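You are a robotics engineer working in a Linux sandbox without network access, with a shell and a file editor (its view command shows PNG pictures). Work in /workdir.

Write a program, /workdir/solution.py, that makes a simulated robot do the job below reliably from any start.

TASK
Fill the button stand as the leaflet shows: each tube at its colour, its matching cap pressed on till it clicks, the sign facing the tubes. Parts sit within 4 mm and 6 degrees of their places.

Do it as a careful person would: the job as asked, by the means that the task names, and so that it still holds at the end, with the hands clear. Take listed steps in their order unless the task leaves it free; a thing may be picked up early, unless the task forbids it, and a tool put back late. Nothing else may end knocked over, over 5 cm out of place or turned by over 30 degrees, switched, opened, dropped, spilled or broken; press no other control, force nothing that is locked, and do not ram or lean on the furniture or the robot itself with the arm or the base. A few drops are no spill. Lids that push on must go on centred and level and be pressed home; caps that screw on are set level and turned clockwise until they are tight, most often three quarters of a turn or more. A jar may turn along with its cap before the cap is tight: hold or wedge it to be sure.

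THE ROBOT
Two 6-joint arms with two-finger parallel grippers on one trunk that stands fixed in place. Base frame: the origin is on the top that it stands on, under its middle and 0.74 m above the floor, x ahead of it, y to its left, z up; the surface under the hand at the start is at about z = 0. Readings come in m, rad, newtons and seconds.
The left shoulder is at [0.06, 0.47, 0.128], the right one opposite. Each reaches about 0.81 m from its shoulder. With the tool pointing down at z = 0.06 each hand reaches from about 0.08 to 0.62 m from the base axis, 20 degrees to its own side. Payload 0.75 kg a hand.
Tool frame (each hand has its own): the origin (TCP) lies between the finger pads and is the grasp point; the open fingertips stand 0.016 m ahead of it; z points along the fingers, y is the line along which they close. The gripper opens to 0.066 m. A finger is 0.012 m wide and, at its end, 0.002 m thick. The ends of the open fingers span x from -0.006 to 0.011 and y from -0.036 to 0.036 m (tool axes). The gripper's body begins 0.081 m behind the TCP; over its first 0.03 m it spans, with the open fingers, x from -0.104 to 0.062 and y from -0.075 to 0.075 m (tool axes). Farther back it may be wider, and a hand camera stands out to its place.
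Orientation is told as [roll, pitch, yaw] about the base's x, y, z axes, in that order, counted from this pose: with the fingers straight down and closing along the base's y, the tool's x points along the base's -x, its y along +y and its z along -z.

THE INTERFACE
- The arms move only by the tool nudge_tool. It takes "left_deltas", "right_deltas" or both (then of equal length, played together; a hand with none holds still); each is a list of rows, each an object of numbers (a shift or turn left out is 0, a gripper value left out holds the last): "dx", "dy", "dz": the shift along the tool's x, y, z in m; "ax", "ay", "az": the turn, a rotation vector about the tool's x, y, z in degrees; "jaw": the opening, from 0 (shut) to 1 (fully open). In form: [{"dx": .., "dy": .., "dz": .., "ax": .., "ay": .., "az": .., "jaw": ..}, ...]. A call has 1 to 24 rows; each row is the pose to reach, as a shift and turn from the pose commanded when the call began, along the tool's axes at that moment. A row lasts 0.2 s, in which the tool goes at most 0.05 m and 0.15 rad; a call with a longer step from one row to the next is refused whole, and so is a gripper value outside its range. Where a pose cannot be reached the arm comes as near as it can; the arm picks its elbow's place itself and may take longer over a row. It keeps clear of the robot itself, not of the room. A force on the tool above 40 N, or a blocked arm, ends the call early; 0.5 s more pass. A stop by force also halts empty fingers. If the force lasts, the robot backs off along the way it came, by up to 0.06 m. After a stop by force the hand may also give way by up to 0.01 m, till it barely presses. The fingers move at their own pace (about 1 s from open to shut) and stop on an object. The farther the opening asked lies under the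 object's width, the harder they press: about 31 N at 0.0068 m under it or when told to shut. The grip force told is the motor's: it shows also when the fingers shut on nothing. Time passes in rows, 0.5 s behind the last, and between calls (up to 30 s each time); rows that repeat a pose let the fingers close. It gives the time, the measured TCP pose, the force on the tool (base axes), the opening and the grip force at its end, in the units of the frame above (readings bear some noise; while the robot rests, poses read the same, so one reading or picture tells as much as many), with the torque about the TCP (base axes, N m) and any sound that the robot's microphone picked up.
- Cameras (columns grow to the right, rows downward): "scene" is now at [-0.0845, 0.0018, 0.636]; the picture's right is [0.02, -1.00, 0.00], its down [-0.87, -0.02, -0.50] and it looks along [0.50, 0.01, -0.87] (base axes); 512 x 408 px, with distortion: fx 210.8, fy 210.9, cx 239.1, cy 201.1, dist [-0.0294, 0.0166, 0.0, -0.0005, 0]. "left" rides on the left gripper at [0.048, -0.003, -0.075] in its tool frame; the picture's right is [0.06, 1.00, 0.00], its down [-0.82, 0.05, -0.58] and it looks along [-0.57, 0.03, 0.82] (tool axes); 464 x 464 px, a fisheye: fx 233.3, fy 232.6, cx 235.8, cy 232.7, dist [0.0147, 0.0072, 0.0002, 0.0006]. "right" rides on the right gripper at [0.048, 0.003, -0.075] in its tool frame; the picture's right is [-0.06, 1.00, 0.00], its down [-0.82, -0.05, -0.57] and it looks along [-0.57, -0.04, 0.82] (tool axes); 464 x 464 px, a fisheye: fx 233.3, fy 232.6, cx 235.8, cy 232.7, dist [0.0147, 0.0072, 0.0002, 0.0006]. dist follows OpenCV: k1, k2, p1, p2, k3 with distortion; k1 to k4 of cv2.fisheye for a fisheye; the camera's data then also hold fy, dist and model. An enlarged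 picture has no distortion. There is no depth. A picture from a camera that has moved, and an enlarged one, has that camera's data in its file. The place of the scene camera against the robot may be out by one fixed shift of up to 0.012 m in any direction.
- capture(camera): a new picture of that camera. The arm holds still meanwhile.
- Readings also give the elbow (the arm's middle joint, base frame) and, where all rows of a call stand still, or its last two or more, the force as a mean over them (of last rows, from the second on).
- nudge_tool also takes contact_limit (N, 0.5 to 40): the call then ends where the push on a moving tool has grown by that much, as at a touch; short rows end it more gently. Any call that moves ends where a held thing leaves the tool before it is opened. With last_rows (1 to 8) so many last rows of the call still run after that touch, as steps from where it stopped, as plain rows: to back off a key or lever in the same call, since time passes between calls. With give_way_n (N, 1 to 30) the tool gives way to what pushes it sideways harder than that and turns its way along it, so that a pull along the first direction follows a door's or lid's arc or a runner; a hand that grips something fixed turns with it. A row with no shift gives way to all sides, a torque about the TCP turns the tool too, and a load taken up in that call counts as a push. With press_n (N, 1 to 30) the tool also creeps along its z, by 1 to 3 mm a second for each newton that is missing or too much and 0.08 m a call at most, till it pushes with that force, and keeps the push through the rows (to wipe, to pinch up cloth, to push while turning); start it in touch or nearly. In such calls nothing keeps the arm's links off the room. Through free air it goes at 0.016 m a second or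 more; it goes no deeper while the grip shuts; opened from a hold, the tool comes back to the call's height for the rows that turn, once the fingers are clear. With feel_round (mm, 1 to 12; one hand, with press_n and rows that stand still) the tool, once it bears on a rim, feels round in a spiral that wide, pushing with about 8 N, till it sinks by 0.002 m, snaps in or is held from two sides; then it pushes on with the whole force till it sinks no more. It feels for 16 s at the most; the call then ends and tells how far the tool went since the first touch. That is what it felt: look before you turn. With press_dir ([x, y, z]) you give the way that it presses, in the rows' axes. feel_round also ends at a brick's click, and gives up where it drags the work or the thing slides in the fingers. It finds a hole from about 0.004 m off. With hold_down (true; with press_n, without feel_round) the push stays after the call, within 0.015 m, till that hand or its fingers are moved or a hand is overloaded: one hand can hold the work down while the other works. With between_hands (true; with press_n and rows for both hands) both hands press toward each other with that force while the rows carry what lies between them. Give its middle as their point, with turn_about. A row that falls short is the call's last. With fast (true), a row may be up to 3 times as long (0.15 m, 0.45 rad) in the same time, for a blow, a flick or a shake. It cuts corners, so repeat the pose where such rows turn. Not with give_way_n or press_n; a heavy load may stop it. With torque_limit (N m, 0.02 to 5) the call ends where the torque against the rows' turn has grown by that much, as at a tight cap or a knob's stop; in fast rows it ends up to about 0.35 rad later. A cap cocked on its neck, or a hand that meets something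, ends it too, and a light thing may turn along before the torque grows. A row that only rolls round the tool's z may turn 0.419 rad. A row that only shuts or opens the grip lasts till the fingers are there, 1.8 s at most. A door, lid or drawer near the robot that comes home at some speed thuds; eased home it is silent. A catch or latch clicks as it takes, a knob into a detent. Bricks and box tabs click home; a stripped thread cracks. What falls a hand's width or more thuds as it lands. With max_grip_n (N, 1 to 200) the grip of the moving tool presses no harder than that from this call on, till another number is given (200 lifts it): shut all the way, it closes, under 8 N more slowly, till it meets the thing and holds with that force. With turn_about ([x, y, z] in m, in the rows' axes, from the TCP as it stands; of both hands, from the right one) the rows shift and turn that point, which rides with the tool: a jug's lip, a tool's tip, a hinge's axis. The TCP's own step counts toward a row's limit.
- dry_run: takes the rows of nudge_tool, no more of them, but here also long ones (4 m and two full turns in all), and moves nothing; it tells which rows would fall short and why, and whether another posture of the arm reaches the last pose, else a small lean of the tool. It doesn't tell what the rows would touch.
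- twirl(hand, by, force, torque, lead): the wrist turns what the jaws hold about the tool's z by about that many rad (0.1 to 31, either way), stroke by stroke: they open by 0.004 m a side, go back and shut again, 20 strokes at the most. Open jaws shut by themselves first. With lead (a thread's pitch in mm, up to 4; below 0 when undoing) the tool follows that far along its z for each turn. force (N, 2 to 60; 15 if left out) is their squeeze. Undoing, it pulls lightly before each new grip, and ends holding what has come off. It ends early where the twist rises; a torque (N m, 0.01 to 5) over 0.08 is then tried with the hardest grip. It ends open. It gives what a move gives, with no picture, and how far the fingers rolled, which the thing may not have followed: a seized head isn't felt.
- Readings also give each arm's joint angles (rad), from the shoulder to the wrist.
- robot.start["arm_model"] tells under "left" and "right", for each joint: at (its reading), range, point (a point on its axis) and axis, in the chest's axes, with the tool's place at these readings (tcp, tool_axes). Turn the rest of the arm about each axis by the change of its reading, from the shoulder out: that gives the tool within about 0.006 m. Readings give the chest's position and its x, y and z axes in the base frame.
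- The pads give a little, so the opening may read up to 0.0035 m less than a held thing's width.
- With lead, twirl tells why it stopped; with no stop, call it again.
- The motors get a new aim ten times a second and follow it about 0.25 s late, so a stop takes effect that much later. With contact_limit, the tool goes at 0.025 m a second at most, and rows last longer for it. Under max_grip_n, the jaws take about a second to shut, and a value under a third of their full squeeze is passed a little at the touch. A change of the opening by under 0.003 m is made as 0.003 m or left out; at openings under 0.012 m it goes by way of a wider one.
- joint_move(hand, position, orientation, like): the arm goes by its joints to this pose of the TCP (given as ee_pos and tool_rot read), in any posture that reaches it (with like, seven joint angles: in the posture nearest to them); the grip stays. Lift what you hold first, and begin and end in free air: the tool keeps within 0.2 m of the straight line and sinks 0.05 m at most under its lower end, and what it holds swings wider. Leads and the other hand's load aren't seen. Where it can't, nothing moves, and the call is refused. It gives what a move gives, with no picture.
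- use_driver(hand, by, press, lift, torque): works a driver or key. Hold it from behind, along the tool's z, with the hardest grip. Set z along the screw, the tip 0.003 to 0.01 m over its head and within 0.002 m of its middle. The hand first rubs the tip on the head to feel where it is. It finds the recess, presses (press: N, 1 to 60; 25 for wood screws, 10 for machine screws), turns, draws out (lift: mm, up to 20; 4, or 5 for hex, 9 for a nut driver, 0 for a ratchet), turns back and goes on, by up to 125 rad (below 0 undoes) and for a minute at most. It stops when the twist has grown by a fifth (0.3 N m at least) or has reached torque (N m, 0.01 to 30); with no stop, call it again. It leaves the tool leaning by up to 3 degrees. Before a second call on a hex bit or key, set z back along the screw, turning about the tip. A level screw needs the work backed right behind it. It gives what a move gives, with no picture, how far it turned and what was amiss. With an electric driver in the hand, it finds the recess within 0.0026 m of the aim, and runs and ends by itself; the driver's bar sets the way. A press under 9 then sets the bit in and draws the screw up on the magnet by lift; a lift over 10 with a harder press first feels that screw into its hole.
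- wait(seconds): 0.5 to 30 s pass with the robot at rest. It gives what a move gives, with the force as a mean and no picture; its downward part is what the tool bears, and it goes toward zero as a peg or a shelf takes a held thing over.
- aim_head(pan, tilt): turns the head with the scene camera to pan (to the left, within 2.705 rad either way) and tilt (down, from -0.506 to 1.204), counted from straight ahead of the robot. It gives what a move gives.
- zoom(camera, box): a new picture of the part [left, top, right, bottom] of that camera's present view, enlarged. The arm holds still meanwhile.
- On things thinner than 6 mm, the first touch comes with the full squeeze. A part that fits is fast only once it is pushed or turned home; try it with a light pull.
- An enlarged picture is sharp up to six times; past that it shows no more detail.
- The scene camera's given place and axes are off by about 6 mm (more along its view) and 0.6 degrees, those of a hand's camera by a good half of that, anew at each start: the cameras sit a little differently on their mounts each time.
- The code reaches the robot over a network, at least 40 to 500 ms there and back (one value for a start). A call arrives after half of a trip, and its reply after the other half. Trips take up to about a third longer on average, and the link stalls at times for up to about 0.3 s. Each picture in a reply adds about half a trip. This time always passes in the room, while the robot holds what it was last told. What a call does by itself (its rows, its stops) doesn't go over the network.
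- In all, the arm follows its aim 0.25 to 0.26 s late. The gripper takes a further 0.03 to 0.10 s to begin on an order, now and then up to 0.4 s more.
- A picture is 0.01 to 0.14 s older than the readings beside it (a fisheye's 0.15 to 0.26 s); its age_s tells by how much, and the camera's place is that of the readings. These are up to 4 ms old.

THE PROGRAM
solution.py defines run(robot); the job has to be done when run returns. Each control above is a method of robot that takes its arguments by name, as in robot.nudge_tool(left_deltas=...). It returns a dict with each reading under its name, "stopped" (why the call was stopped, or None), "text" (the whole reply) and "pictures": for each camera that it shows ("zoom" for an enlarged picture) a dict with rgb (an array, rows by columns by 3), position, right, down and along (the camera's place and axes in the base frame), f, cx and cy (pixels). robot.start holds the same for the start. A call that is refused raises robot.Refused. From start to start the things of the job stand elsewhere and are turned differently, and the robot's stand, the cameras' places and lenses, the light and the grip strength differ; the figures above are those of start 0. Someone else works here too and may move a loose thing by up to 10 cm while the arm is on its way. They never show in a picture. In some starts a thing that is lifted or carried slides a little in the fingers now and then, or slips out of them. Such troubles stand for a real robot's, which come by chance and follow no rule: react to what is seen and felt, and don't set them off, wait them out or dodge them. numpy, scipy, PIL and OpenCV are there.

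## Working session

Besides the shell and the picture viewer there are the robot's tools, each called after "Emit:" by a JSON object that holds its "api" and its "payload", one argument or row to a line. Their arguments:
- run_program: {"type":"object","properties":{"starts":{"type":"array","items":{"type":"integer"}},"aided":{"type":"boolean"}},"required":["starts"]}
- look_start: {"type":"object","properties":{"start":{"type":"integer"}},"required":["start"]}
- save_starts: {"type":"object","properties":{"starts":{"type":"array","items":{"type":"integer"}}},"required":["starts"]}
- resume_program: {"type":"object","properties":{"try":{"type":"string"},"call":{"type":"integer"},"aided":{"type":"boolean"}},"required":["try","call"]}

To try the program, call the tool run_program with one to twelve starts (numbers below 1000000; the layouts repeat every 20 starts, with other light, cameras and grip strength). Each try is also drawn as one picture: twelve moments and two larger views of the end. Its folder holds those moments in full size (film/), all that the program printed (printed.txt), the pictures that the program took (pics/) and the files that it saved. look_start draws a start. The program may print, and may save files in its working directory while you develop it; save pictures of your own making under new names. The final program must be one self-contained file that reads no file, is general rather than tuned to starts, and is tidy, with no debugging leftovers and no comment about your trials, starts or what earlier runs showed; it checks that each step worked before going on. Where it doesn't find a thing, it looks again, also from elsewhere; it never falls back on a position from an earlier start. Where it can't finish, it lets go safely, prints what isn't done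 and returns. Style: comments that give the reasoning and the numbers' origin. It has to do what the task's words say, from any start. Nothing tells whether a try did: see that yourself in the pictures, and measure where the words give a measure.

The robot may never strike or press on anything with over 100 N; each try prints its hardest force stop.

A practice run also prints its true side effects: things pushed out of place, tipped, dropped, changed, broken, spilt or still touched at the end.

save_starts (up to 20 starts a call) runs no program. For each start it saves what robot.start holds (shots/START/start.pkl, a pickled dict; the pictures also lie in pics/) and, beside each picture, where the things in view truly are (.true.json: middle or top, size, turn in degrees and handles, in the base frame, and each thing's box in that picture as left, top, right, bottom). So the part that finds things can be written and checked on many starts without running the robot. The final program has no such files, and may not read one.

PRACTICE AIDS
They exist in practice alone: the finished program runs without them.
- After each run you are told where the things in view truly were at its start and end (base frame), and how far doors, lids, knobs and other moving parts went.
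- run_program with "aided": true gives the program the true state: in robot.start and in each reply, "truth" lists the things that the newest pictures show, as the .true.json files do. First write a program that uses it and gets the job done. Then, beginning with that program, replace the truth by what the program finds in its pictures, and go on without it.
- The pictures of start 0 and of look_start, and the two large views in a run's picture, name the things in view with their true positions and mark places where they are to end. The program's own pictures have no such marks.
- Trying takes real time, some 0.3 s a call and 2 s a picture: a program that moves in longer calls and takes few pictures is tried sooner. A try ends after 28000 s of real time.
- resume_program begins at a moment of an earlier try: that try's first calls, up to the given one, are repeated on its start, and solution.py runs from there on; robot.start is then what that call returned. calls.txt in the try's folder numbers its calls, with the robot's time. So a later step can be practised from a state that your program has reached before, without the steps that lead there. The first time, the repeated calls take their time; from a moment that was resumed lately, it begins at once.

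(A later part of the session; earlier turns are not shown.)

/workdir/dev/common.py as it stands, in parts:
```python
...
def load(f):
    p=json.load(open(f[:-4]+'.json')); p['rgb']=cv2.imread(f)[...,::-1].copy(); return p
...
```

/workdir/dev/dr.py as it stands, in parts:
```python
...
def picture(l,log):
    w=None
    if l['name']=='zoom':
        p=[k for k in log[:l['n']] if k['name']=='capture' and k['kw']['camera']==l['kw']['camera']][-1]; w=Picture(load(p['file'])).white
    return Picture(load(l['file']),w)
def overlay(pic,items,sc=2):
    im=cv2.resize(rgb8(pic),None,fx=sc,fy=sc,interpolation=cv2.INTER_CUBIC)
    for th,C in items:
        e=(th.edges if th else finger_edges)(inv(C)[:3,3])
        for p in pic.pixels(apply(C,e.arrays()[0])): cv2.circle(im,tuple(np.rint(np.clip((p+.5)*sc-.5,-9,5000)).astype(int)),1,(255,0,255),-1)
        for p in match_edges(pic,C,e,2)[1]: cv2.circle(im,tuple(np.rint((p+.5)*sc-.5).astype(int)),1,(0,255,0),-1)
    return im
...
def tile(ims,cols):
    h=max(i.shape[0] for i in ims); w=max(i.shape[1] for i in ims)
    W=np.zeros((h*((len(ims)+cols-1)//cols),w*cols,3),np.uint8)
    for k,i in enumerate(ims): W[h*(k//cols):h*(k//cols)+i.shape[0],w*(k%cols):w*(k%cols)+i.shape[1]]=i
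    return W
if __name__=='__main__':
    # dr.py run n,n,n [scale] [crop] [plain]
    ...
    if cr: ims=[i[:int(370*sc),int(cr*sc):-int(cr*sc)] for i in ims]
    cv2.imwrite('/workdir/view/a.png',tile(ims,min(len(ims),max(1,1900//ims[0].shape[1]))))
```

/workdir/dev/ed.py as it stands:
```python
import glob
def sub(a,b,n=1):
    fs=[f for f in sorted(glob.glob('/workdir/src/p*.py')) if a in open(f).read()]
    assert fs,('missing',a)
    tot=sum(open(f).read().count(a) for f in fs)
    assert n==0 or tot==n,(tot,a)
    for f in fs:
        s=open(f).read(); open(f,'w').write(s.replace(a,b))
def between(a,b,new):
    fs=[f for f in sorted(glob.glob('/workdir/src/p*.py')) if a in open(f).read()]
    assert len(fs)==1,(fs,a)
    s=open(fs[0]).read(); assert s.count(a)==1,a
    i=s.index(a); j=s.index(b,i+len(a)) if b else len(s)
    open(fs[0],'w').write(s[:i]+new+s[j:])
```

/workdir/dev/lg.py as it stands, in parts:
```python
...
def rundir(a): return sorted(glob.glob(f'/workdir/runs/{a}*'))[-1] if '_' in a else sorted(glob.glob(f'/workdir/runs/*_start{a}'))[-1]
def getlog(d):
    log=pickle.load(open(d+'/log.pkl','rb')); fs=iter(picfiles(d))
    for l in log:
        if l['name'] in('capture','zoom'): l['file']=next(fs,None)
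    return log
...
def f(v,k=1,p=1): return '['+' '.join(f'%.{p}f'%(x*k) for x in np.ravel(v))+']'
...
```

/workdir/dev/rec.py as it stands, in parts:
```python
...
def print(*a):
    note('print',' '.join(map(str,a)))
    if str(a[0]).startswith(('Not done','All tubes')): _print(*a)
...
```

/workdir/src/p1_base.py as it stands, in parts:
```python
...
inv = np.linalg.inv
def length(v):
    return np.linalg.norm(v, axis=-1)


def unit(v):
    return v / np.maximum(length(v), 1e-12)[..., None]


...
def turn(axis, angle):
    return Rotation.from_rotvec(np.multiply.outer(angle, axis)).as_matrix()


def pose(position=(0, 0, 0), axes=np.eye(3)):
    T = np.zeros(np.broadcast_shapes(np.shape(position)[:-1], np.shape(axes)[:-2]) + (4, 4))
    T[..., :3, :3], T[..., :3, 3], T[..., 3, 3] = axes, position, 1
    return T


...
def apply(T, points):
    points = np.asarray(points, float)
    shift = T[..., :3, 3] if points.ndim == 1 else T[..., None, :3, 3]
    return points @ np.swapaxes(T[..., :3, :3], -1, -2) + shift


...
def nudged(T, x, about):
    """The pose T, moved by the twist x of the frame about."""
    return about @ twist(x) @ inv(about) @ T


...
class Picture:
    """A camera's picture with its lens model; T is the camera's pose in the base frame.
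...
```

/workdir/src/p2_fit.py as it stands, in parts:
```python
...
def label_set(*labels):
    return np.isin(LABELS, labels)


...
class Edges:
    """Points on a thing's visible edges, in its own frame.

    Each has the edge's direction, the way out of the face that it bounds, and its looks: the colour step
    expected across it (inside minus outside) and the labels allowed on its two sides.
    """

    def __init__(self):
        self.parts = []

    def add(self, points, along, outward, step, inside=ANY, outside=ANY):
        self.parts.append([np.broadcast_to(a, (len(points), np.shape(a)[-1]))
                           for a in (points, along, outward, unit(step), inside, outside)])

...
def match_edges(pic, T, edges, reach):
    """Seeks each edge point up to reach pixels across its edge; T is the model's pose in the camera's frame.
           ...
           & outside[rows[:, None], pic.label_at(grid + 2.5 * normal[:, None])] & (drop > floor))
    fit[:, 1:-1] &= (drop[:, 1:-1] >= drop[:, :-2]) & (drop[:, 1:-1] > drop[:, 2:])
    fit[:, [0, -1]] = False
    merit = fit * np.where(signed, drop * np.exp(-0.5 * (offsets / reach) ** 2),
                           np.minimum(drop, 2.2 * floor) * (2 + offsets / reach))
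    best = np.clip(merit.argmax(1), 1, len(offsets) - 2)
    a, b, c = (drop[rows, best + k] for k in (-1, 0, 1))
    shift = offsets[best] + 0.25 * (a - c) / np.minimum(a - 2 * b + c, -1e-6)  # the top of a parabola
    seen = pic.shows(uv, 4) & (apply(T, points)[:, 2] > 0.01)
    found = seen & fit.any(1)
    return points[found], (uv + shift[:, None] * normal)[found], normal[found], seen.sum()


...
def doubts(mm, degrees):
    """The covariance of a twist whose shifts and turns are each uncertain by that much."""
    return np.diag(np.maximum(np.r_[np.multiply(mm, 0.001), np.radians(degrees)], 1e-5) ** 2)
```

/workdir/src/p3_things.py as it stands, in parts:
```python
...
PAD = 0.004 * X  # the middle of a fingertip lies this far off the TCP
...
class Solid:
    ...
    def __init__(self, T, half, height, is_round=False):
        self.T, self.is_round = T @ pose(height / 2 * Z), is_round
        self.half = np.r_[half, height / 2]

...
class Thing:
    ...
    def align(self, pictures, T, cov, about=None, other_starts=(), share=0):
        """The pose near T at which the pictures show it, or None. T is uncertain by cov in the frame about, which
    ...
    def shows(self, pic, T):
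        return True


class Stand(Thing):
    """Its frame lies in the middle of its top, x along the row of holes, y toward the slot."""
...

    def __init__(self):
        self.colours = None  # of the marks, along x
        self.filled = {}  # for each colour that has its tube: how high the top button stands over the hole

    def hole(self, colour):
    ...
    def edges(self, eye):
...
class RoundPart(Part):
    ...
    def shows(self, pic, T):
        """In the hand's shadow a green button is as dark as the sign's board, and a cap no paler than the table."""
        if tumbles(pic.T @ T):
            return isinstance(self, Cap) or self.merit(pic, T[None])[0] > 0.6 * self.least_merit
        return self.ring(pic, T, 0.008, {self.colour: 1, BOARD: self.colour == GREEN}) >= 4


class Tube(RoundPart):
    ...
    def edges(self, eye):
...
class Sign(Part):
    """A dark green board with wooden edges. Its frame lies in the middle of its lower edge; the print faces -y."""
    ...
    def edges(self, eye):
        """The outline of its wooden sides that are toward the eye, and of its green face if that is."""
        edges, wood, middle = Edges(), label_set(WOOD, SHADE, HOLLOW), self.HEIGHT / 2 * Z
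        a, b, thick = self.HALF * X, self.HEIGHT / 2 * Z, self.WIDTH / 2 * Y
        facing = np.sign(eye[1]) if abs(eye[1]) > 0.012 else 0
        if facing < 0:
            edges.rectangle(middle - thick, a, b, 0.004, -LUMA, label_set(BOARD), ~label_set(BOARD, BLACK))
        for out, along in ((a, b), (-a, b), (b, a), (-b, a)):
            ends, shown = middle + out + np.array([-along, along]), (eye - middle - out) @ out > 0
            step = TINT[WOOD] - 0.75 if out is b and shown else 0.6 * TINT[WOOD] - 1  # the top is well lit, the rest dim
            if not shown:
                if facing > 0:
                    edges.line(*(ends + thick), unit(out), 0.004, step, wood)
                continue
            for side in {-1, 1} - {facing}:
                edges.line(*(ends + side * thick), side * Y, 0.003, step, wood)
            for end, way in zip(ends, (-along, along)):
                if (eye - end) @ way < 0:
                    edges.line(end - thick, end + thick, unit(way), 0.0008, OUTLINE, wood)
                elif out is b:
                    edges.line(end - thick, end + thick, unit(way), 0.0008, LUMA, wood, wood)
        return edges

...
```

```bash
cd /workdir/dev; python3 sg.py 021_start105 300-392
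```

```text
301 st_watcher>park>travel nudg l cmd[-125.8 -6.1 61.2] tcp[4.0 272.3 273.1] F[-1.2 0.8 -0.5]
303 >put_sign>post_watcher zoom true[37.8 -345.6 43.0] t1 yaw-102 stand[0 0] t0 || sign: the right arm has no free way
304 survey>park>travel nudg l cmd[-118.2 45.6 44.3] tcp[8.3 396.0 228.6] F[-1.7 0.7 -1.4]
305 survey>park>travel nudg r cmd[174.6 -109.3 118.8] tcp[-79.3 -473.3 272.7] F[1.9 0.7 1.1]
310 st_watcher>park>travel nudg l cmd[-116.9 -4.7 64.6] tcp[7.3 271.6 275.0] F[0.5 0.5 1.5]
313 eliver>put_sign>travel nudg r cmd[139.8 109.0 -16.4] tcp[21.5 -323.1 270.3] F[-2.8 -0.9 -3.4]
314 eliver>put_sign>travel nudg r cmd[-161.4 305.9 -129.0] tcp[-19.2 38.2 168.4] F[-0.1 -0.5 -0.8]
316 gn>sight>outside_views zoom true[-1.1 -3.0 47.0] t1 yaw0 stand[0 0] t0 |113/0.29 |134/0.37 |60/0.17 |64/0.18 |134/0.37 |67/0.19 |53/0.15 |48/0.13
317 gn>sight>outside_views zoom true[-1.1 -3.0 47.0] t1 yaw0 stand[0 0] t0 || corners 0.0213 0.0223 [-1.4 -2.1 21.8 -0.9 -0.4  0.9]
318 >put_sign>hover>settle nudg r cmd[1.2 -3.2 -11.6] tcp[-22.1 41.0 147.0] F[1.0 3.6 -0.5]
319 >put_sign>hover>settle nudg r cmd[-0.5 -2.4 12.3] tcp[-21.0 38.3 157.6] F[2.3 5.2 0.7]
320 >put_sign>hover>settle nudg r cmd[-0.8 0.1 1.6] tcp[-22.1 37.9 159.2] F[2.6 5.6 0.6]
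321 >put_sign>hover>settle nudg r cmd[0.1 0.7 0.1] tcp[-22.1 39.0 160.3] F[2.6 4.1 -0.2]
323 er>sight>outside_views zoom true[6.4 -1.7 42.0] t9 yaw0 stand[0 0] t0 |93/0.26 |112/0.31 |37/0.10 |37/0.10 |111/0.31 |43/0.12 |33/0.09 |57/0.16
325 >put_sign>hover>settle nudg r cmd[-0.5 1.0 -1.5] tcp[-22.7 38.3 160.6] F[2.5 4.7 -0.2]
327 er>sight>outside_views zoom true[5.6 -0.5 42.0] t9 yaw0 stand[0 0] t0 |104/0.29 |99/0.28 |26/0.07 |32/0.09 |52/0.14 |48/0.13 |35/0.10 |35/0.10
329 >put_sign>hover>settle nudg r cmd[2.3 0.4 -5.5] tcp[-21.1 38.6 162.3] F[1.1 1.8 -0.5]
330 >put_sign>hover>settle nudg r cmd[0.6 -0.3 -7.2] tcp[-21.4 37.2 159.4] F[0.0 0.5 0.9]
331 >put_sign>hover>settle nudg r cmd[0.8 1.1 -4.2] tcp[-21.2 38.9 153.1] F[1.1 1.5 0.6]
332 >put_sign>hover>settle nudg r cmd[0.2 -0.5 2.0] tcp[-20.0 38.5 152.3] F[1.5 2.4 0.9]
334 er>sight>outside_views zoom true[7.8 0.0 34.0] t9 yaw0 stand[0 0] t0 |87/0.23 |85/0.24 |12/0.03 |25/0.07 |58/0.16 |51/0.14 |35/0.10 |41/0.11
336 deliver>put_sign nudg r cmd[1.7 2.8 -18.6] tcp[-18.5 39.9 135.8] F[0.3 2.4 3.4]
337 deliver>put_sign nudg r cmd[0.4 -3.8 -3.0] tcp[-20.6 37.0 133.9] F[-2.3 -2.7 0.5]
339 gn>sight>outside_views zoom true[8.5 -1.2 16.0] t10 yaw0 stand[0 0] t0 |97/0.25 |47/0.13 |11/0.03 |28/0.08 |50/0.14 |40/0.11 |42/0.12 |62/0.17
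340 gn>sight>outside_views zoom true[8.5 -1.2 16.0] t10 yaw0 stand[0 0] t0 || corners -0.0178 0.0078 [ 22.   -1.5  -5.    0.  -10.5   0.2]
341 deliver>put_sign>guide nudg r cmd[-11.9 2.9 -8.5] tcp[-32.0 40.2 136.7] F[-3.6 -0.6 8.9]
343 gn>sight>outside_views zoom true[-7.3 1.5 16.0] t8 yaw0 stand[0 0] t0 |39/0.11 |77/0.21 |56/0.15 |68/0.19 |39/0.11 |72/0.20 |62/0.17 |40/0.11
344 gn>sight>outside_views zoom true[-7.3 1.5 16.0] t8 yaw0 stand[0 0] t0 || corners -0.0116 -0.0115 [-15.5   4.7 -11.5   1.1  -0.    0.4]
345 deliver>put_sign>guide nudg r cmd[16.7 0.6 -13.0] tcp[-30.7 48.2 130.4] F[-13.9 -8.6 16.0]
347 gn>sight>outside_views zoom true[-3.2 5.6 12.0] t12 yaw1 stand[0 0] t0 |26/0.07 |29/0.08 |74/0.21 |36/0.10 |19/0.05 |19/0.05 |18/0.05 |17/0.05
348 gn>sight>outside_views zoom true[-3.2 5.6 12.0] t12 yaw1 stand[0 0] t0 || corners -0.0262 0.0008 [ 11.7  13.8 -12.7   1.2 -11.1   1.6]
349 deliver>put_sign>guide nudg r cmd[1.4 3.2 -0.3] tcp[-24.4 48.5 130.8] F[-10.9 -8.0 16.1]
350 deliver>put_sign>guide nudg r cmd[0.0 0.0 -0.6] tcp[-24.2 48.3 130.8] F[-10.5 -6.4 17.0]
352 gn>sight>outside_views zoom true[-0.1 5.9 13.0] t12 yaw1 stand[0 0] t0 |16/0.04 |41/0.11 |65/0.18 |28/0.08 |36/0.10 |36/0.10 |43/0.12 |34/0.09
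353 gn>sight>outside_views zoom true[-0.1 5.9 13.0] t12 yaw1 stand[0 0] t0 || corners -0.0269 0.0020 [ 16.5  15.7 -12.4   1.7 -11.9   1.8]
354 deliver>put_sign>guide nudg r cmd[-10.4 -9.3 -4.6] tcp[-20.9 33.9 128.0] F[-1.2 1.8 20.0]
355 deliver>put_sign>guide nudg r cmd[0.0 0.0 -0.6] tcp[-20.9 34.0 128.0] F[-1.4 1.8 21.5]
357 gn>sight>outside_views zoom true[0.1 -2.3 13.0] t12 yaw0 stand[0 0] t0 |52/0.14 |46/0.13 |101/0.28 |53/0.15 |59/0.16 |46/0.13 |41/0.11 |51/0.14
358 gn>sight>outside_views zoom true[0.1 -2.3 13.0] t12 yaw0 stand[0 0] t0 || corners -0.0256 0.0033 [ 16.5   3.6 -11.1   3.4 -11.9   0.4]
359 deliver>put_sign>guide nudg r cmd[-19.5 -18.0 -10.4] tcp[-42.2 25.3 127.1] F[3.7 9.4 28.7]
360 deliver>put_sign>guide nudg r cmd[0.0 0.0 -0.6] tcp[-43.2 25.1 125.9] F[-1.8 3.7 22.6]
362 gn>sight>outside_views zoom true[-15.6 -7.9 20.0] t22 yaw-2 stand[0 0] t0 |59/0.16 |40/0.11 |53/0.15 |53/0.15 |51/0.14 |42/0.12 |44/0.12 |39/0.11
363 gn>sight>outside_views zoom true[-15.6 -7.9 20.0] t22 yaw-2 stand[0 0] t0 || corners -0.0203 -0.0179 [-28.8   2.  -19.1   5.9  -0.9   1.1]
364 deliver>put_sign>guide nudg r cmd[18.4 -12.3 -12.7] tcp[-40.3 25.9 114.7] F[-0.4 11.6 24.4]
366 gn>sight>outside_views zoom true[-14.6 -8.1 19.0] t21 yaw-2 stand[0 0] t0 |30/0.08 |31/0.09 |51/0.15 |50/0.14 |37/0.10 |31/0.09 |28/0.08 |27/0.07
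367 gn>sight>outside_views zoom true[-14.6 -8.1 19.0] t21 yaw-2 stand[0 0] t0 || corners -0.0306 -0.0103 [ -6.7   4.1 -20.4   6.6  -8.2   2.1]
368 deliver>put_sign>guide nudg r cmd[1.2 -21.4 -12.5] tcp[-44.8 16.6 111.7] F[-0.7 16.3 28.7]
370 gn>sight>outside_views zoom true[-18.1 -14.5 25.0] t24 yaw-4 stand[1 -1] t3 |37/0.10 |20/0.06 |23/0.06 |18/0.05 |18/0.05 |32/0.09 |31/0.09 |25/0.07 |26/0.07 |25/0.07 |22/0.06 |30/0.08 |27/0.07 |39/0.11 |32/0.09 |22/0.06
371 gn>sight>outside_views zoom true[-19.1 -14.3 25.0] t25 yaw-4 stand[1 -1] t3 || corners -0.0288 -0.0250 [-27.4   2.6 -26.9   9.   -1.3   3.2]
372 >put_sign>release_sign nudg r cmd[-8.2 -19.1 -16.7] tcp[-49.2 20.7 109.7] F[2.3 4.7 -0.7] STOP
373 >put_sign>release_sign nudg r cmd[-4.0 -21.5 -15.4] tcp[-49.5 21.7 109.5] F[-4.5 -2.5 -4.9] STOP
374 lease_sign>let_go>jaws nudg r cmd[0.0 -0.0 0.0] tcp[-50.2 21.9 112.8] F[0.8 -1.0 -0.7]
375 gn>release_sign>let_go nudg r cmd[-16.3 -11.2 35.2] tcp[-63.3 13.0 136.1] F[4.3 7.2 1.0]
376 gn>release_sign>let_go nudg r cmd[-1.5 -3.9 12.2] tcp[-65.9 9.2 144.5] F[1.9 3.8 -2.8]
377 gn>release_sign>let_go nudg r cmd[1.7 -0.7 3.9] tcp[-65.9 10.2 152.1] F[3.9 9.6 1.4]
378 lease_sign>park>travel nudg r cmd[-247.7 -393.7 117.4] tcp[-204.9 -466.3 232.9] F[2.4 -0.0 0.9]
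379 eck_sign>outside_views zoom true[-4.6 -0.2 12.0] t11 yaw0 stand[0 0] t0 |109/0.30 |105/0.29
380 eck_sign>outside_views zoom true[-4.6 -0.2 12.0] t11 yaw0 stand[0 0] t0 || end [ 0.7  0.6  0.8  0.9 -0.4 -0.2]
381 park>travel nudg l cmd[-120.3 41.7 45.7] tcp[8.2 399.4 228.0] F[-0.6 1.2 -0.8] || All tubes, caps and the sign are in place.
```

```bash
cd /workdir/dev; cat > sv.py <<'E'
# sv.py RUN:n ... : best sign fit overlay for pictures n, n+1 (scene zoom, watcher zoom)
import sys; args=sys.argv[1:]; sys.argv=['x']
from dr import *
cols=[]
for a in args:
    r,ns=a.split(':'); log=getlog(rundir(r))
    for n in map(int,ns.split(',')):
        ims=[]
        for l in log[n-1:n+1]:
            fs=[x[1] for x in l['notes'] if x[0]=='fit' and x[1]['thing']=='sign']; b=max(fs,key=lambda d:d['hits']) if fs else None
            p=picture(l,log); im=overlay(p,[(Sign(),b['C'])] if b else [],1)
            cv2.putText(im,str(l['n']),(10,20),0,.7,(0,255,255),2); ims.append(im)
            if os.environ.get('L'): ims.append(PAL[p.labels])
        cols.append(tile(ims,2 if os.environ.get('L') else 1))
cv2.imwrite('/workdir/view/a.png',tile(cols,len(cols)))
E
python3 sv.py 021_start102:332 021_start105:316,343,379
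```

```text
(no output)
```

View /workdir/view/a.png

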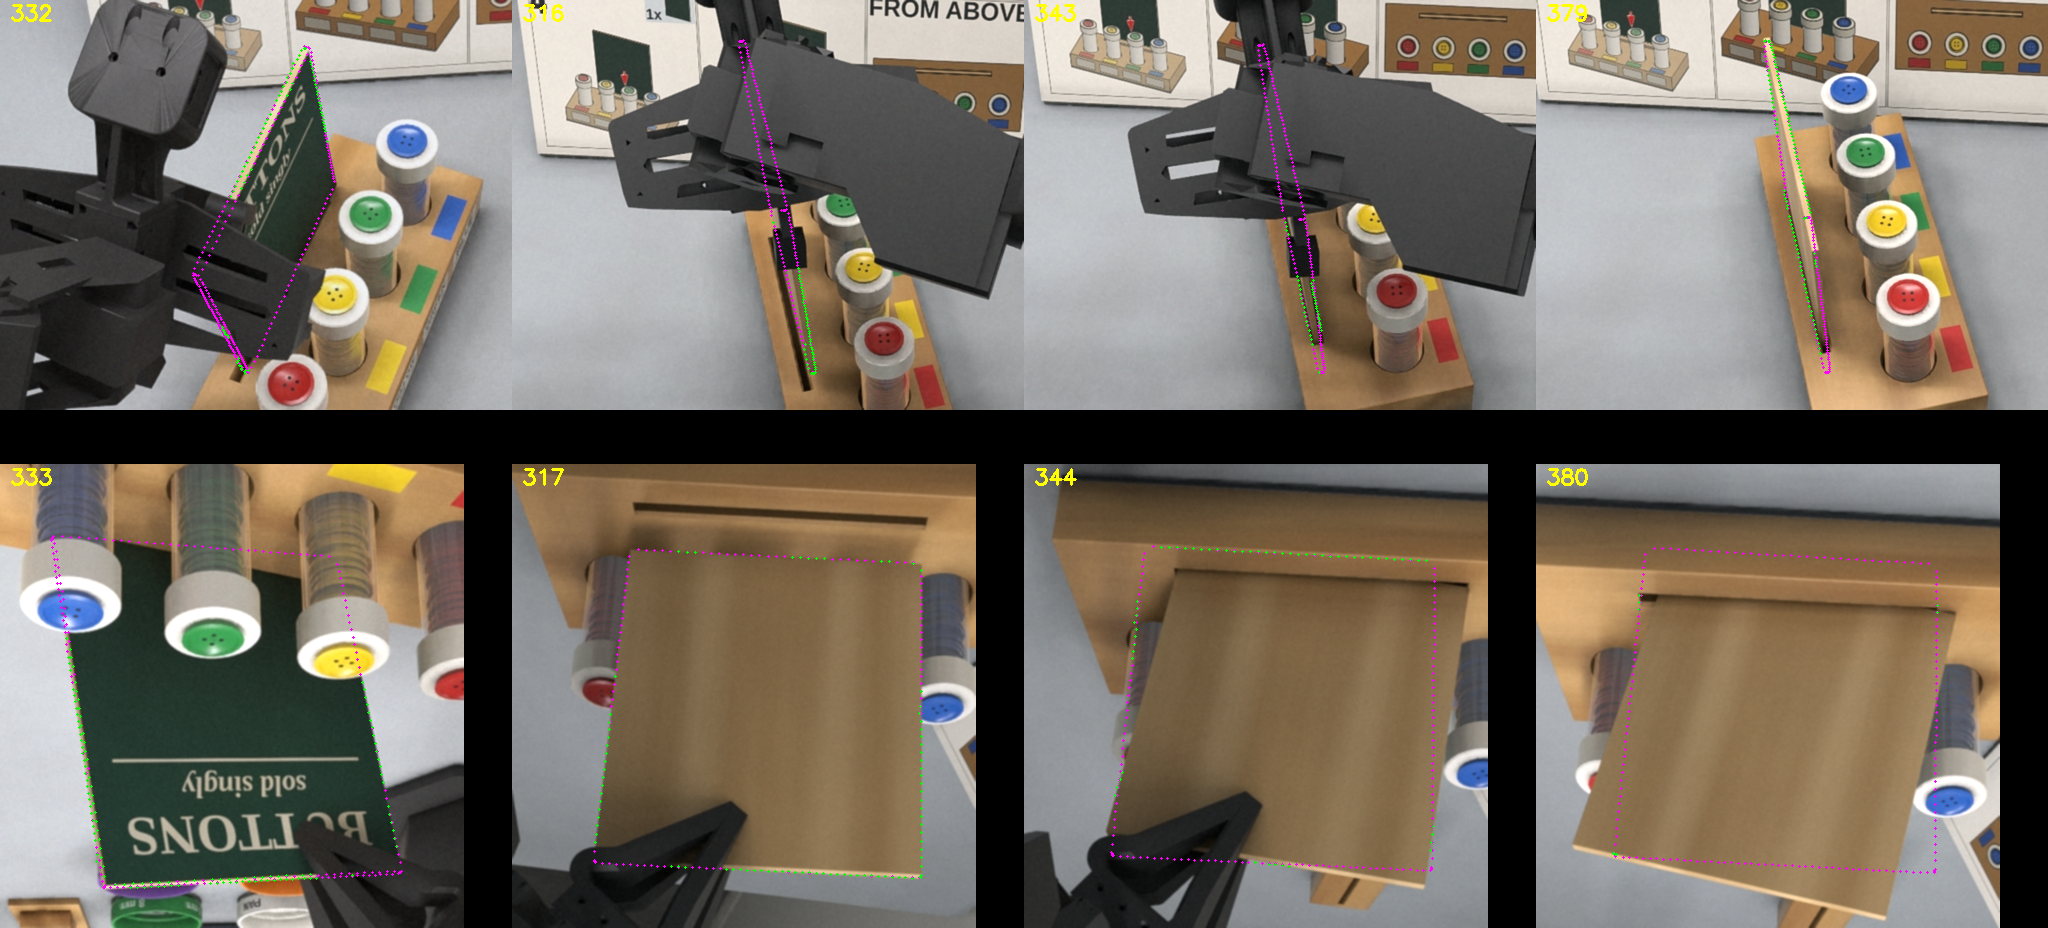

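```bash
cd /workdir/dev; cat > s1.py <<'E'
# collects sign sightings (scene zoom + watcher zoom) with truth
import sys; sys.argv=['x']
from dr import *
out=[]
for d in sorted(glob.glob('/workdir/runs/01[2-9]_*')+glob.glob('/workdir/runs/02*')):
    if not os.path.exists(d+'/log.pkl'): continue
    log=getlog(d); tr={}
    for l in log:
        new={t['name']:t for t in l['truth'] or []}; tr.update(new)
        if not(l['where'].endswith('outside_views') and l['kw']['camera']=='scene') or l['n']>=len(log): continue
        m=log[l['n']]; new.update({t['name']:t for t in m['truth'] or []})
        fs=[[x[1] for x in k['notes'] if x[0]=='fit' and x[1]['thing']=='sign'] for k in (l,m)]
        if not fs[0] or 'buttons sign' not in new: continue
        st=new.get('button stand',tr['button stand']); S=pose(st['centre'][:2]+[.04],turn(Z,np.radians(st['yaw'])))
        t=new['buttons sign']; h=[a for a in l['arms'].values() if a['load']=='sign']
        b=max(fs[0],key=lambda d:d['hits'])
        out.append(dict(run=d.split('/')[-1],n=l['n'],files=[l['file'],m['file']],white=[f[0]['white'] for f in fs],cam=[f[0]['cam'] for f in fs],
            T0=fs[0][0]['cam']@fs[0][0]['C0'],tool=h[0]['tool'] if h else None,stand=l['stand'],centre=apply(inv(S),t['centre']),tilt=t['tilt'],old=b['T'],
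            full=tr['red button cap']['centre'][2]>0.05 if 'red button cap' in tr else False))
pickle.dump(out,open('s1.pkl','wb'))
import collections
print(len(out),collections.Counter(o['run'][:3] for o in out))
def err(o,T):
    R=inv(o['stand'])@T; return apply(R,[0,0,.08])-o['centre'],np.degrees(np.arccos(R[2,2]))-o['tilt']
bad=collections.Counter()
for o in out:
    e,t=err(o,o['old'])
    if length(e)>0.005 or abs(t)>2.5: bad[o['run']]+=1
print(bad)
E
python3 s1.py; python3 sg.py 021_start103 300-600 | grep -v settle | cut -c1-175 | sed 's/ |[0-9]*\/0\.[0-9]*//g' | head -50
```

```text
329 Counter({'021': 151, '012': 134, '013': 44})
Counter({'012_start26': 23, '021_start105': 10, '012_start24': 7, '012_start25': 7, '012_start27': 6, '013_start28': 4, '021_start103': 3, '021_start101': 2, '012_start21': 1, '012_start29': 1, '013_start20': 1, '013_start24': 1, '021_start107': 1, '021_start109': 1, '021_start110': 1})
331 st_watcher>park>travel nudg r cmd[-115.8 34.7 59.6] tcp[-98.4 -365.0 273.2] F[0.4 -0.3 1.3]
334 eliver>put_sign>travel nudg l cmd[-55.2 142.1 -83.3] tcp[-29.4 37.3 183.4] F[1.2 0.1 0.1]
336 gn>sight>outside_views zoom true[1.3 -1.2 56.0] t2 yaw0 stand[0 -0] t0
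337 gn>sight>outside_views zoom true[1.3 -1.2 56.0] t2 yaw0 stand[0 -0] t0 || corners 0.0302 0.0302 [ 1.2 -3.7 30.2 -1.1 -0.  -0. ]
342 er>sight>outside_views zoom true[4.4 1.7 39.0] t9 yaw1 stand[0 -0] t0
349 er>sight>outside_views zoom true[6.4 0.6 41.0] t9 yaw0 stand[0 -0] t0
351 deliver>put_sign nudg l cmd[0.5 3.1 -18.6] tcp[-37.9 40.4 138.3] F[0.7 -2.2 -0.9]
352 deliver>put_sign nudg l cmd[-0.0 -3.8 -3.0] tcp[-36.7 37.8 139.1] F[1.4 -1.2 0.2]
354 gn>sight>outside_views zoom true[5.3 -0.4 19.0] t9 yaw0 stand[0 -0] t0
355 gn>sight>outside_views zoom true[5.3 -0.4 19.0] t9 yaw0 stand[0 -0] t0 || corners -0.0160 0.0065 [16.6  0.2 -4.7 -0.2 -9.2 -0.1]
356 deliver>put_sign>guide nudg l cmd[-7.4 -0.5 -11.4] tcp[-44.4 36.5 126.4] F[-3.0 2.1 4.8]
358 gn>sight>outside_views zoom true[-6.7 -1.9 14.0] t9 yaw0 stand[0 -0] t0
359 gn>sight>outside_views zoom true[-6.7 -1.9 14.0] t9 yaw0 stand[0 -0] t0 || corners -0.0208 -0.0005 [ -0.6  -4.3 -10.6  -0.4  -8.4  -0.8]
360 deliver>put_sign>guide nudg l cmd[7.2 -1.1 -8.7] tcp[-42.2 32.8 127.1] F[-5.4 3.8 7.5]
362 gn>sight>outside_views zoom true[0.2 -3.2 13.0] t12 yaw0 stand[0 -0] t0
363 gn>sight>outside_views zoom true[0.2 -3.2 13.0] t12 yaw0 stand[0 -0] t0 || corners -0.0246 0.0013 [ 11.7  -9.9 -11.7  -1.1 -10.7  -1.3]
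364 deliver>put_sign>guide nudg l cmd[0.6 -0.8 -3.4] tcp[-38.9 34.2 129.5] F[-5.9 2.6 10.1]
365 deliver>put_sign>guide nudg l cmd[0.0 -0.0 -0.6] tcp[-38.8 34.0 129.4] F[-4.9 3.3 9.9]
367 gn>sight>outside_views zoom true[1.2 -3.2 13.0] t12 yaw0 stand[0 -0] t0
368 gn>sight>outside_views zoom true[1.2 -3.2 13.0] t12 yaw0 stand[0 -0] t0 || corners -0.0256 0.0026 [ 15.4  -8.4 -11.5  -1.1 -11.6  -1. ]
369 deliver>put_sign>guide nudg l cmd[0.1 -0.6 -0.4] tcp[-35.5 35.6 129.1] F[-5.1 3.4 11.0]
370 deliver>put_sign>guide nudg l cmd[0.1 -0.1 -2.5] tcp[-35.5 34.3 129.1] F[-5.0 3.7 12.7]
372 gn>sight>outside_views zoom true[1.3 -2.2 13.0] t12 yaw0 stand[0 -0] t0
373 gn>sight>outside_views zoom true[2.3 -2.3 13.0] t12 yaw0 stand[0 -0] t0 || corners -0.0258 0.0023 [ 16.4  -8.4 -11.7  -1.5 -11.6  -0.5]
374 deliver>put_sign>guide nudg l cmd[-0.6 -0.3 0.1] tcp[-32.0 35.7 128.6] F[-4.2 5.5 12.9]
375 deliver>put_sign>guide nudg l cmd[0.1 -0.1 -2.5] tcp[-31.9 35.6 128.4] F[-4.6 3.8 14.0]
377 gn>sight>outside_views zoom true[2.3 -1.3 13.0] t12 yaw0 stand[0 -0] t0
378 gn>sight>outside_views zoom true[2.3 -1.3 13.0] t12 yaw0 stand[0 -0] t0 || corners -0.0249 0.0028 [ 16.   -7.6 -11.   -1.9 -11.4  -0.1]
379 deliver>put_sign>guide nudg l cmd[-0.9 -0.1 -2.8] tcp[-29.4 37.1 126.3] F[1.4 -0.4 16.8]
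380 deliver>put_sign>guide nudg l cmd[0.0 -0.0 -0.6] tcp[-29.5 36.9 126.3] F[1.3 0.5 19.2]
382 gn>sight>outside_views zoom true[2.3 -1.3 13.0] t12 yaw0 stand[0 -0] t0
383 gn>sight>outside_views zoom true[2.3 -1.3 13.0] t12 yaw0 stand[0 -0] t0 || corners -0.0245 0.0039 [ 16.5  -6.6 -10.3  -2.1 -11.7   0.3]
384 deliver>put_sign>guide nudg l cmd[-0.7 0.4 -3.8] tcp[-27.8 39.0 123.7] F[3.0 -0.9 21.5]
385 deliver>put_sign>guide nudg l cmd[0.0 -0.0 -0.6] tcp[-27.9 39.1 123.7] F[4.6 -0.2 20.2]
387 gn>sight>outside_views zoom true[1.4 0.8 13.0] t12 yaw0 stand[0 -0] t0
388 gn>sight>outside_views zoom true[1.4 0.8 13.0] t12 yaw0 stand[0 -0] t0 || corners -0.0245 0.0037 [ 15.6  -4.3 -10.4  -2.3 -11.7   0.1]
389 deliver>put_sign>guide nudg l cmd[-11.3 8.5 -6.8] tcp[-39.3 47.4 120.0] F[4.6 -2.5 22.3]
390 deliver>put_sign>guide nudg l cmd[0.1 -0.1 -0.6] tcp[-39.1 47.6 119.9] F[6.7 -3.5 25.8]
392 gn>sight>outside_views zoom true[-7.5 6.1 17.0] t18 yaw2 stand[0 -0] t0
393 gn>sight>outside_views zoom true[-7.5 6.1 17.0] t17 yaw2 stand[0 -0] t0 || corners -0.0264 0.0003 [  3.5   2.  -13.1  -3.6 -11.    0.5]
394 deliver>put_sign>guide nudg l cmd[-3.2 10.6 -7.7] tcp[-37.7 51.4 119.9] F[9.5 -5.5 22.9]
396 gn>sight>outside_views zoom true[-6.4 8.1 16.0] t17 yaw2 stand[0 -0] t1
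397 gn>sight>outside_views zoom true[-6.4 8.1 16.0] t17 yaw2 stand[0 -0] t1 || corners -0.0246 0.0140 [ 15.2   3.6  -5.3  -4.2 -16.1   1. ]
398 deliver>put_sign>guide nudg l cmd[-6.3 13.0 0.9] tcp[-33.0 60.5 118.3] F[14.9 -6.0 23.4]
399 deliver>put_sign>guide nudg l cmd[2.9 -1.4 -11.8] tcp[-29.9 64.3 117.4] F[10.5 -1.0 28.4]
401 gn>sight>outside_views zoom true[-2.1 14.9 13.0] t16 yaw3 stand[0 2] t5
402 gn>sight>outside_views zoom true[-2.1 14.9 13.0] t16 yaw3 stand[0 2] t5 || corners -0.0253 0.0044 [ 14.9  13.1 -10.5  -6.  -12.4   2.6]
403 deliver>put_sign>guide nudg l cmd[-3.4 4.3 -5.1] tcp[-29.7 65.2 117.0] F[14.4 -2.1 30.6]
404 deliver>put_sign>guide nudg l cmd[0.6 -0.3 -2.5] tcp[-29.9 65.5 117.0] F[11.1 -1.2 31.1] || sign: it doesn't go into its slot
405 survey>park>travel nudg l cmd[-4.9 3.4 42.2] tcp[-30.1 65.5 116.8] F[14.1 -4.5 29.4]
```

```bash
cd /workdir/dev; python3 - <<'E'
from ed import *
sub('''    def __init__(self):
        self.parts = []

    def add(''','''    def __init__(self, floor=-np.inf):
        self.parts, self.floor = [], floor

    def add(''')
sub('''    expected across it (inside minus outside) and the labels allowed on its two sides.
''','''    expected across it (inside minus outside) and the labels allowed on its two sides. Points that lie under the
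    height floor of the base frame count as hidden.
''')
sub("seen = pic.shows(uv, 4) & (apply(T, points)[:, 2] > 0.01)","seen = pic.shows(uv, 4) & (apply(T, points)[:, 2] > 0.01) & (apply(pic.T @ T, points)[:, 2] > edges.floor)")
sub("edges, wood, middle = Edges(), label_set(WOOD, SHADE, HOLLOW), self.HEIGHT / 2 * Z","edges, wood, middle = Edges(Stand.HEIGHT), label_set(WOOD, SHADE, HOLLOW), self.HEIGHT / 2 * Z")
E
cat > s2.py <<'E'
import sys; args=sys.argv[1:]; sys.argv=['x']
from dr import *
import time, collections
from multiprocessing import Pool
out=pickle.load(open('s1.pkl','rb'))
def pics(o):
    P=[Picture(load(f),w) for f,w in zip(o['files'],o['white'])]
    for p,c in zip(P,o['cam']): p.T=c
    return P
def err(o,T):
    R=inv(o['stand'])@T; return apply(R,[0,0,.08])-o['centre'],np.degrees(np.arccos(R[2,2]))-o['tilt']
def face_hits(P,T):
    s=Sign(); r=[]
    for p in P:
        C=inv(p.T)@T; eye=inv(C)[:3,3]; m=match_edges(p,C,s.edges(eye),1.5); r.append((abs(unit(eye-[0,0,.08])[1]),len(m[0]),m[3]))
    return r
def fit(P,T0,about,mode):
    s=Sign()
    if mode=='old':
        return s.align(P,T0,doubts([2.5,3,3],[.75,1.5,.75]),about,np.outer(np.radians([-8,-5,-2.5,2.5,5,8])*1.5,np.eye(6)[4]))
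    if mode=='wide':
        return s.align(P,T0,doubts([3,3,4],[.75,7,.75]),about,np.outer(np.radians([-8,-5,-2.5,2.5,5,8])*1.5,np.eye(6)[4]))
    if mode=='wide0':
        return s.align(P,T0,doubts([3,3,4],[.75,7,.75]),about)
def one(k):
    o=out[k]; P=pics(o); rng=np.random.default_rng(k); about=o['tool']@pose(PAD); res={}
    T0=nudged(o['T0'],np.r_[rng.normal(0,.0015),0,rng.normal(0,.0015),0,np.radians(rng.uniform(-10,10)),0],about)
    for mode in args:
        t=time.time(); T=fit(P,T0,about,mode); res[mode]=None if T is None else (*err(o,T),face_hits(P,T),time.time()-t)
    return k,res
if __name__=='__main__':
    ks=[k for k,o in enumerate(out) if o['tool'] is not None and o['run'][:3]!='012' and o['tilt']<14]
    R=Pool(2).map(one,ks); pickle.dump(R,open('s2.pkl','wb'))
    for mode in args:
        bad=[(k,r[mode]) for k,r in R if r[mode] is None or length(r[mode][0])>.006 or abs(r[mode][1])>2.2]
        print(mode,len(bad),'of',len(R),'time',np.mean([r[mode][3] for k,r in R if r[mode]]))
        for k,r in bad[:14]: print('   ',out[k]['run'],out[k]['n'],r and (f(r[0],1e3),round(r[1],1),[(round(a,2),b,c) for a,b,c in r[2]]))
E
export OMP_NUM_THREADS=1; time python3 s2.py old wide wide0
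```

```text
old 13 of 173 time 0.4194620732801506
    021_start100 348 ('[0.4 -0.5 10.4]', np.float64(-1.6), [(np.float64(0.58), 77, np.int64(189)), (np.float64(0.58), 62, np.int64(189))])
    021_start101 385 ('[2.1 -6.2 0.9]', np.float64(-1.0), [(np.float64(0.07), 54, np.int64(143)), (np.float64(0.87), 79, np.int64(167))])
    021_start101 389 ('[17.7 -5.8 3.2]', np.float64(-4.5), [(np.float64(0.03), 62, np.int64(145)), (np.float64(0.88), 4, np.int64(167))])
    021_start102 345 None
    021_start102 350 None
    021_start102 370 None
    021_start103 362 None
    021_start103 377 None
    021_start105 347 ('[-1.1 10.5 2.1]', np.float64(-0.8), [(np.float64(0.02), 4, np.int64(145)), (np.float64(0.79), 57, np.int64(134))])
    021_start105 352 None
    021_start105 357 None
    021_start107 328 ('[-0.6 5.9 2.9]', np.float64(0.3), [(np.float64(0.01), 65, np.int64(213)), (np.float64(0.86), 65, np.int64(171))])
    021_start107 344 ('[-0.9 7.2 4.6]', np.float64(0.4), [(np.float64(0.02), 39, np.int64(157)), (np.float64(0.83), 60, np.int64(145))])
wide 7 of 173 time 0.42134094651723875
    021_start101 385 ('[-0.1 -6.9 2.2]', np.float64(0.5), [(np.float64(0.06), 64, np.int64(146)), (np.float64(0.87), 80, np.int64(165))])
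    021_start101 389 ('[1.8 -7.8 1.6]', np.float64(0.4), [(np.float64(0.03), 78, np.int64(145)), (np.float64(0.89), 75, np.int64(169))])
    021_start105 327 ('[-2.7 12.3 4.9]', np.float64(0.3), [(np.float64(0.03), 40, np.int64(189)), (np.float64(0.84), 75, np.int64(171))])
    021_start105 334 ('[-1.5 5.6 3.3]', np.float64(0.1), [(np.float64(0.0), 38, np.int64(213)), (np.float64(0.82), 79, np.int64(171))])
    021_start105 352 ('[-1.0 6.5 -0.6]', np.float64(-0.9), [(np.float64(0.03), 6, np.int64(142)), (np.float64(0.8), 66, np.int64(131))])
    021_start107 328 ('[-0.8 6.4 3.5]', np.float64(0.5), [(np.float64(0.0), 108, np.int64(213)), (np.float64(0.85), 62, np.int64(171))])
    021_start107 348 ('[1.2 4.7 4.4]', np.float64(-0.8), [(np.float64(0.01), 85, np.int64(200)), (np.float64(0.83), 43, np.int64(131))])
wide0 9 of 173 time 0.21080795877930747
    021_start101 380 ('[2.3 -7.1 0.9]', np.float64(-0.9), [(np.float64(0.06), 41, np.int64(142)), (np.float64(0.87), 85, np.int64(167))])
    021_start101 385 ('[-0.2 -9.7 2.4]', np.float64(1.1), [(np.float64(0.03), 70, np.int64(147)), (np.float64(0.88), 78, np.int64(162))])
    021_start101 389 ('[1.8 -7.8 1.6]', np.float64(0.4), [(np.float64(0.03), 78, np.int64(145)), (np.float64(0.89), 75, np.int64(169))])
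    021_start105 327 ('[-2.7 12.3 4.9]', np.float64(0.3), [(np.float64(0.03), 40, np.int64(189)), (np.float64(0.84), 75, np.int64(171))])
    021_start105 334 ('[-1.5 5.6 3.3]', np.float64(0.1), [(np.float64(0.0), 38, np.int64(213)), (np.float64(0.82), 79, np.int64(171))])
    021_start107 322 ('[-1.6 10.2 5.1]', np.float64(1.0), [(np.float64(0.02), 59, np.int64(213)), (np.float64(0.86), 69, np.int64(171))])
    021_start107 328 ('[-0.8 6.4 3.5]', np.float64(0.5), [(np.float64(0.0), 108, np.int64(213)), (np.float64(0.85), 62, np.int64(171))])
    021_start107 332 ('[-1.3 6.0 3.8]', np.float64(0.2), [(np.float64(0.01), 66, np.int64(213)), (np.float64(0.86), 61, np.int64(171))])
    021_start107 348 ('[1.2 4.7 4.4]', np.float64(-0.8), [(np.float64(0.01), 85, np.int64(200)), (np.float64(0.83), 43, np.int64(131))])
real	1m39.412s
user	3m11.813s
sys	0m0.929s
```

```bash
cd /workdir/dev; python3 - <<'E'
s=open('s2.py').read()
s=s.replace("def one(k):","""    piv=np.outer(np.radians([-12,-6,6,12]),np.eye(6)[4])
    if mode=='tight': return s.align(P,T0,doubts([3,1.5,4],[.75,7,.75]),about,piv)
    F=[p for p in P if abs(unit(apply(inv(T0),p.T[:3,3])-[0,0,.08])[1])>0.12]
    if mode=='face': return s.align(F,T0,doubts([3,3,4],[.75,7,.75]),about,piv)
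    if mode=='facetight': return s.align(F,T0,doubts([3,1.5,4],[.75,7,.75]),about,piv)
def one(k):""")
s=s.replace("length(r[mode][0])>.006","length(r[mode][0][[0,2]])>.004")
s=s.replace("        for k,r in bad[:14]","""        E=np.array([np.r_[r[mode][0]*1e3,r[mode][1]] for k,r in R if r[mode] and out[k]['centre'][2]>0.068]); print('   mean',E.mean(0),'sd',E.std(0),'max',np.abs(E).max(0))
        H=np.array([max([b for a,b,c in r[mode][2] if a>.3]+[0]) for k,r in R if r[mode]]); print('   face hits',np.percentile(H,[0,2,10,50]))
        for k,r in bad[:14]""").replace("(round(a,2),b,c)","f'{a:.2f} {b}/{c}'")
open('s2.py','w').write(s)
E
export OMP_NUM_THREADS=1; time python3 s2.py wide tight face facetight
```

```text
wide 10 of 173 time 0.4192687638233163
   mean [-0.12   0.25  -0.029 -0.005] sd [1.019 1.699 1.711 0.374] max [ 2.664 12.258  5.193  1.312]
   face hits [ 43.    55.52  76.   111.  ]
    013_start24 96 ('[2.3 2.1 -3.8]', np.float64(0.6), ['0.18 82/148', '0.88 104/130'])
    013_start24 100 ('[2.3 1.6 -3.6]', np.float64(-0.2), ['0.18 53/139', '0.87 94/127'])
    013_start24 104 ('[2.2 1.9 -3.5]', np.float64(0.9), ['0.19 49/133', '0.87 88/123'])
    013_start28 66 ('[-1.1 1.1 -4.4]', np.float64(-0.5), ['0.18 52/264', '0.84 140/189'])
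    013_start28 73 ('[-0.6 1.4 -5.2]', np.float64(-1.1), ['0.19 49/259', '0.83 136/184'])
    013_start28 78 ('[-0.4 1.0 -5.2]', np.float64(-1.1), ['0.18 51/264', '0.84 139/189'])
    013_start28 83 ('[-0.5 0.9 -4.8]', np.float64(-0.5), ['0.17 39/226', '0.83 116/154'])
    013_start28 87 ('[-1.2 1.8 -5.0]', np.float64(-1.3), ['0.17 39/202', '0.81 99/134'])
    021_start105 327 ('[-2.7 12.3 4.9]', np.float64(0.3), ['0.03 40/189', '0.84 75/171'])
    021_start107 348 ('[1.2 4.7 4.4]', np.float64(-0.8), ['0.01 85/200', '0.83 43/131'])
tight 8 of 173 time 0.34920277760897067
   mean [-0.025  0.042 -0.107 -0.023] sd [0.969 1.067 1.58  0.352] max [2.601 3.604 5.195 1.152]
   face hits [ 50.    61.32  75.2  108.  ]
    013_start24 96 ('[2.3 2.1 -3.8]', np.float64(0.6), ['0.18 83/148', '0.88 104/130'])
    013_start24 100 ('[2.3 1.7 -3.6]', np.float64(-0.2), ['0.18 53/139', '0.87 92/127'])
    013_start24 104 ('[2.2 1.7 -3.6]', np.float64(0.9), ['0.19 48/133', '0.87 88/123'])
    013_start28 66 ('[-1.1 1.1 -4.4]', np.float64(-0.5), ['0.18 53/264', '0.84 140/189'])
    013_start28 73 ('[-0.6 1.4 -5.2]', np.float64(-1.1), ['0.19 49/259', '0.83 136/184'])
    013_start28 78 ('[-0.4 1.0 -5.2]', np.float64(-1.1), ['0.18 51/264', '0.84 139/189'])
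    013_start28 83 ('[-0.5 0.9 -4.8]', np.float64(-0.5), ['0.17 39/226', '0.83 116/154'])
    013_start28 87 ('[-1.2 1.8 -5.0]', np.float64(-1.3), ['0.17 39/202', '0.81 99/134'])
face 8 of 173 time 0.2727747873074747
   mean [ 0.017  0.15  -0.176 -0.021] sd [0.993 1.19  1.544 0.343] max [2.962 3.628 5.193 1.077]
   face hits [ 50.    60.88  78.2  110.  ]
    013_start24 96 ('[2.7 1.6 -4.3]', np.float64(0.2), ['0.18 78/143', '0.88 93/130'])
    013_start24 100 ('[2.3 1.3 -3.7]', np.float64(-0.2), ['0.17 60/139', '0.87 95/127'])
    013_start24 104 ('[2.2 1.9 -3.5]', np.float64(0.9), ['0.19 49/133', '0.87 88/123'])
    013_start28 66 ('[-1.1 1.1 -4.4]', np.float64(-0.5), ['0.18 53/264', '0.84 140/189'])
    013_start28 73 ('[3.0 1.3 -4.6]', np.float64(-1.0), ['0.18 60/264', '0.83 66/189'])
    013_start28 78 ('[-0.4 1.0 -5.2]', np.float64(-1.1), ['0.18 51/264', '0.84 139/189'])
    013_start28 83 ('[-0.5 0.9 -4.8]', np.float64(-0.5), ['0.17 39/226', '0.83 116/154'])
    013_start28 87 ('[-1.2 1.8 -5.0]', np.float64(-1.3), ['0.17 39/202', '0.81 99/134'])
facetight 8 of 173 time 0.27124890426679843
   mean [-0.001  0.116 -0.149 -0.025] sd [0.953 1.114 1.555 0.338] max [2.601 3.604 5.195 1.073]
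   face hits [ 50.    61.32  78.   112.  ]
    013_start24 96 ('[2.3 2.1 -3.8]', np.float64(0.6), ['0.18 83/148', '0.88 104/130'])
    013_start24 100 ('[2.3 1.7 -3.6]', np.float64(-0.2), ['0.18 53/139', '0.87 92/127'])
    013_start24 104 ('[2.2 1.7 -3.6]', np.float64(0.9), ['0.19 48/133', '0.87 88/123'])
    013_start28 66 ('[-1.1 1.1 -4.4]', np.float64(-0.5), ['0.18 53/264', '0.84 140/189'])
    013_start28 73 ('[-0.6 1.4 -5.2]', np.float64(-1.1), ['0.19 49/259', '0.83 136/184'])
    013_start28 78 ('[-0.4 1.0 -5.2]', np.float64(-1.1), ['0.18 51/264', '0.84 139/189'])
    013_start28 83 ('[-0.5 0.9 -4.8]', np.float64(-0.5), ['0.17 39/226', '0.83 116/154'])
    013_start28 87 ('[-1.2 1.8 -5.0]', np.float64(-1.3), ['0.17 39/202', '0.81 99/134'])
real	2m8.697s
user	3m56.342s
sys	0m0.891s
```

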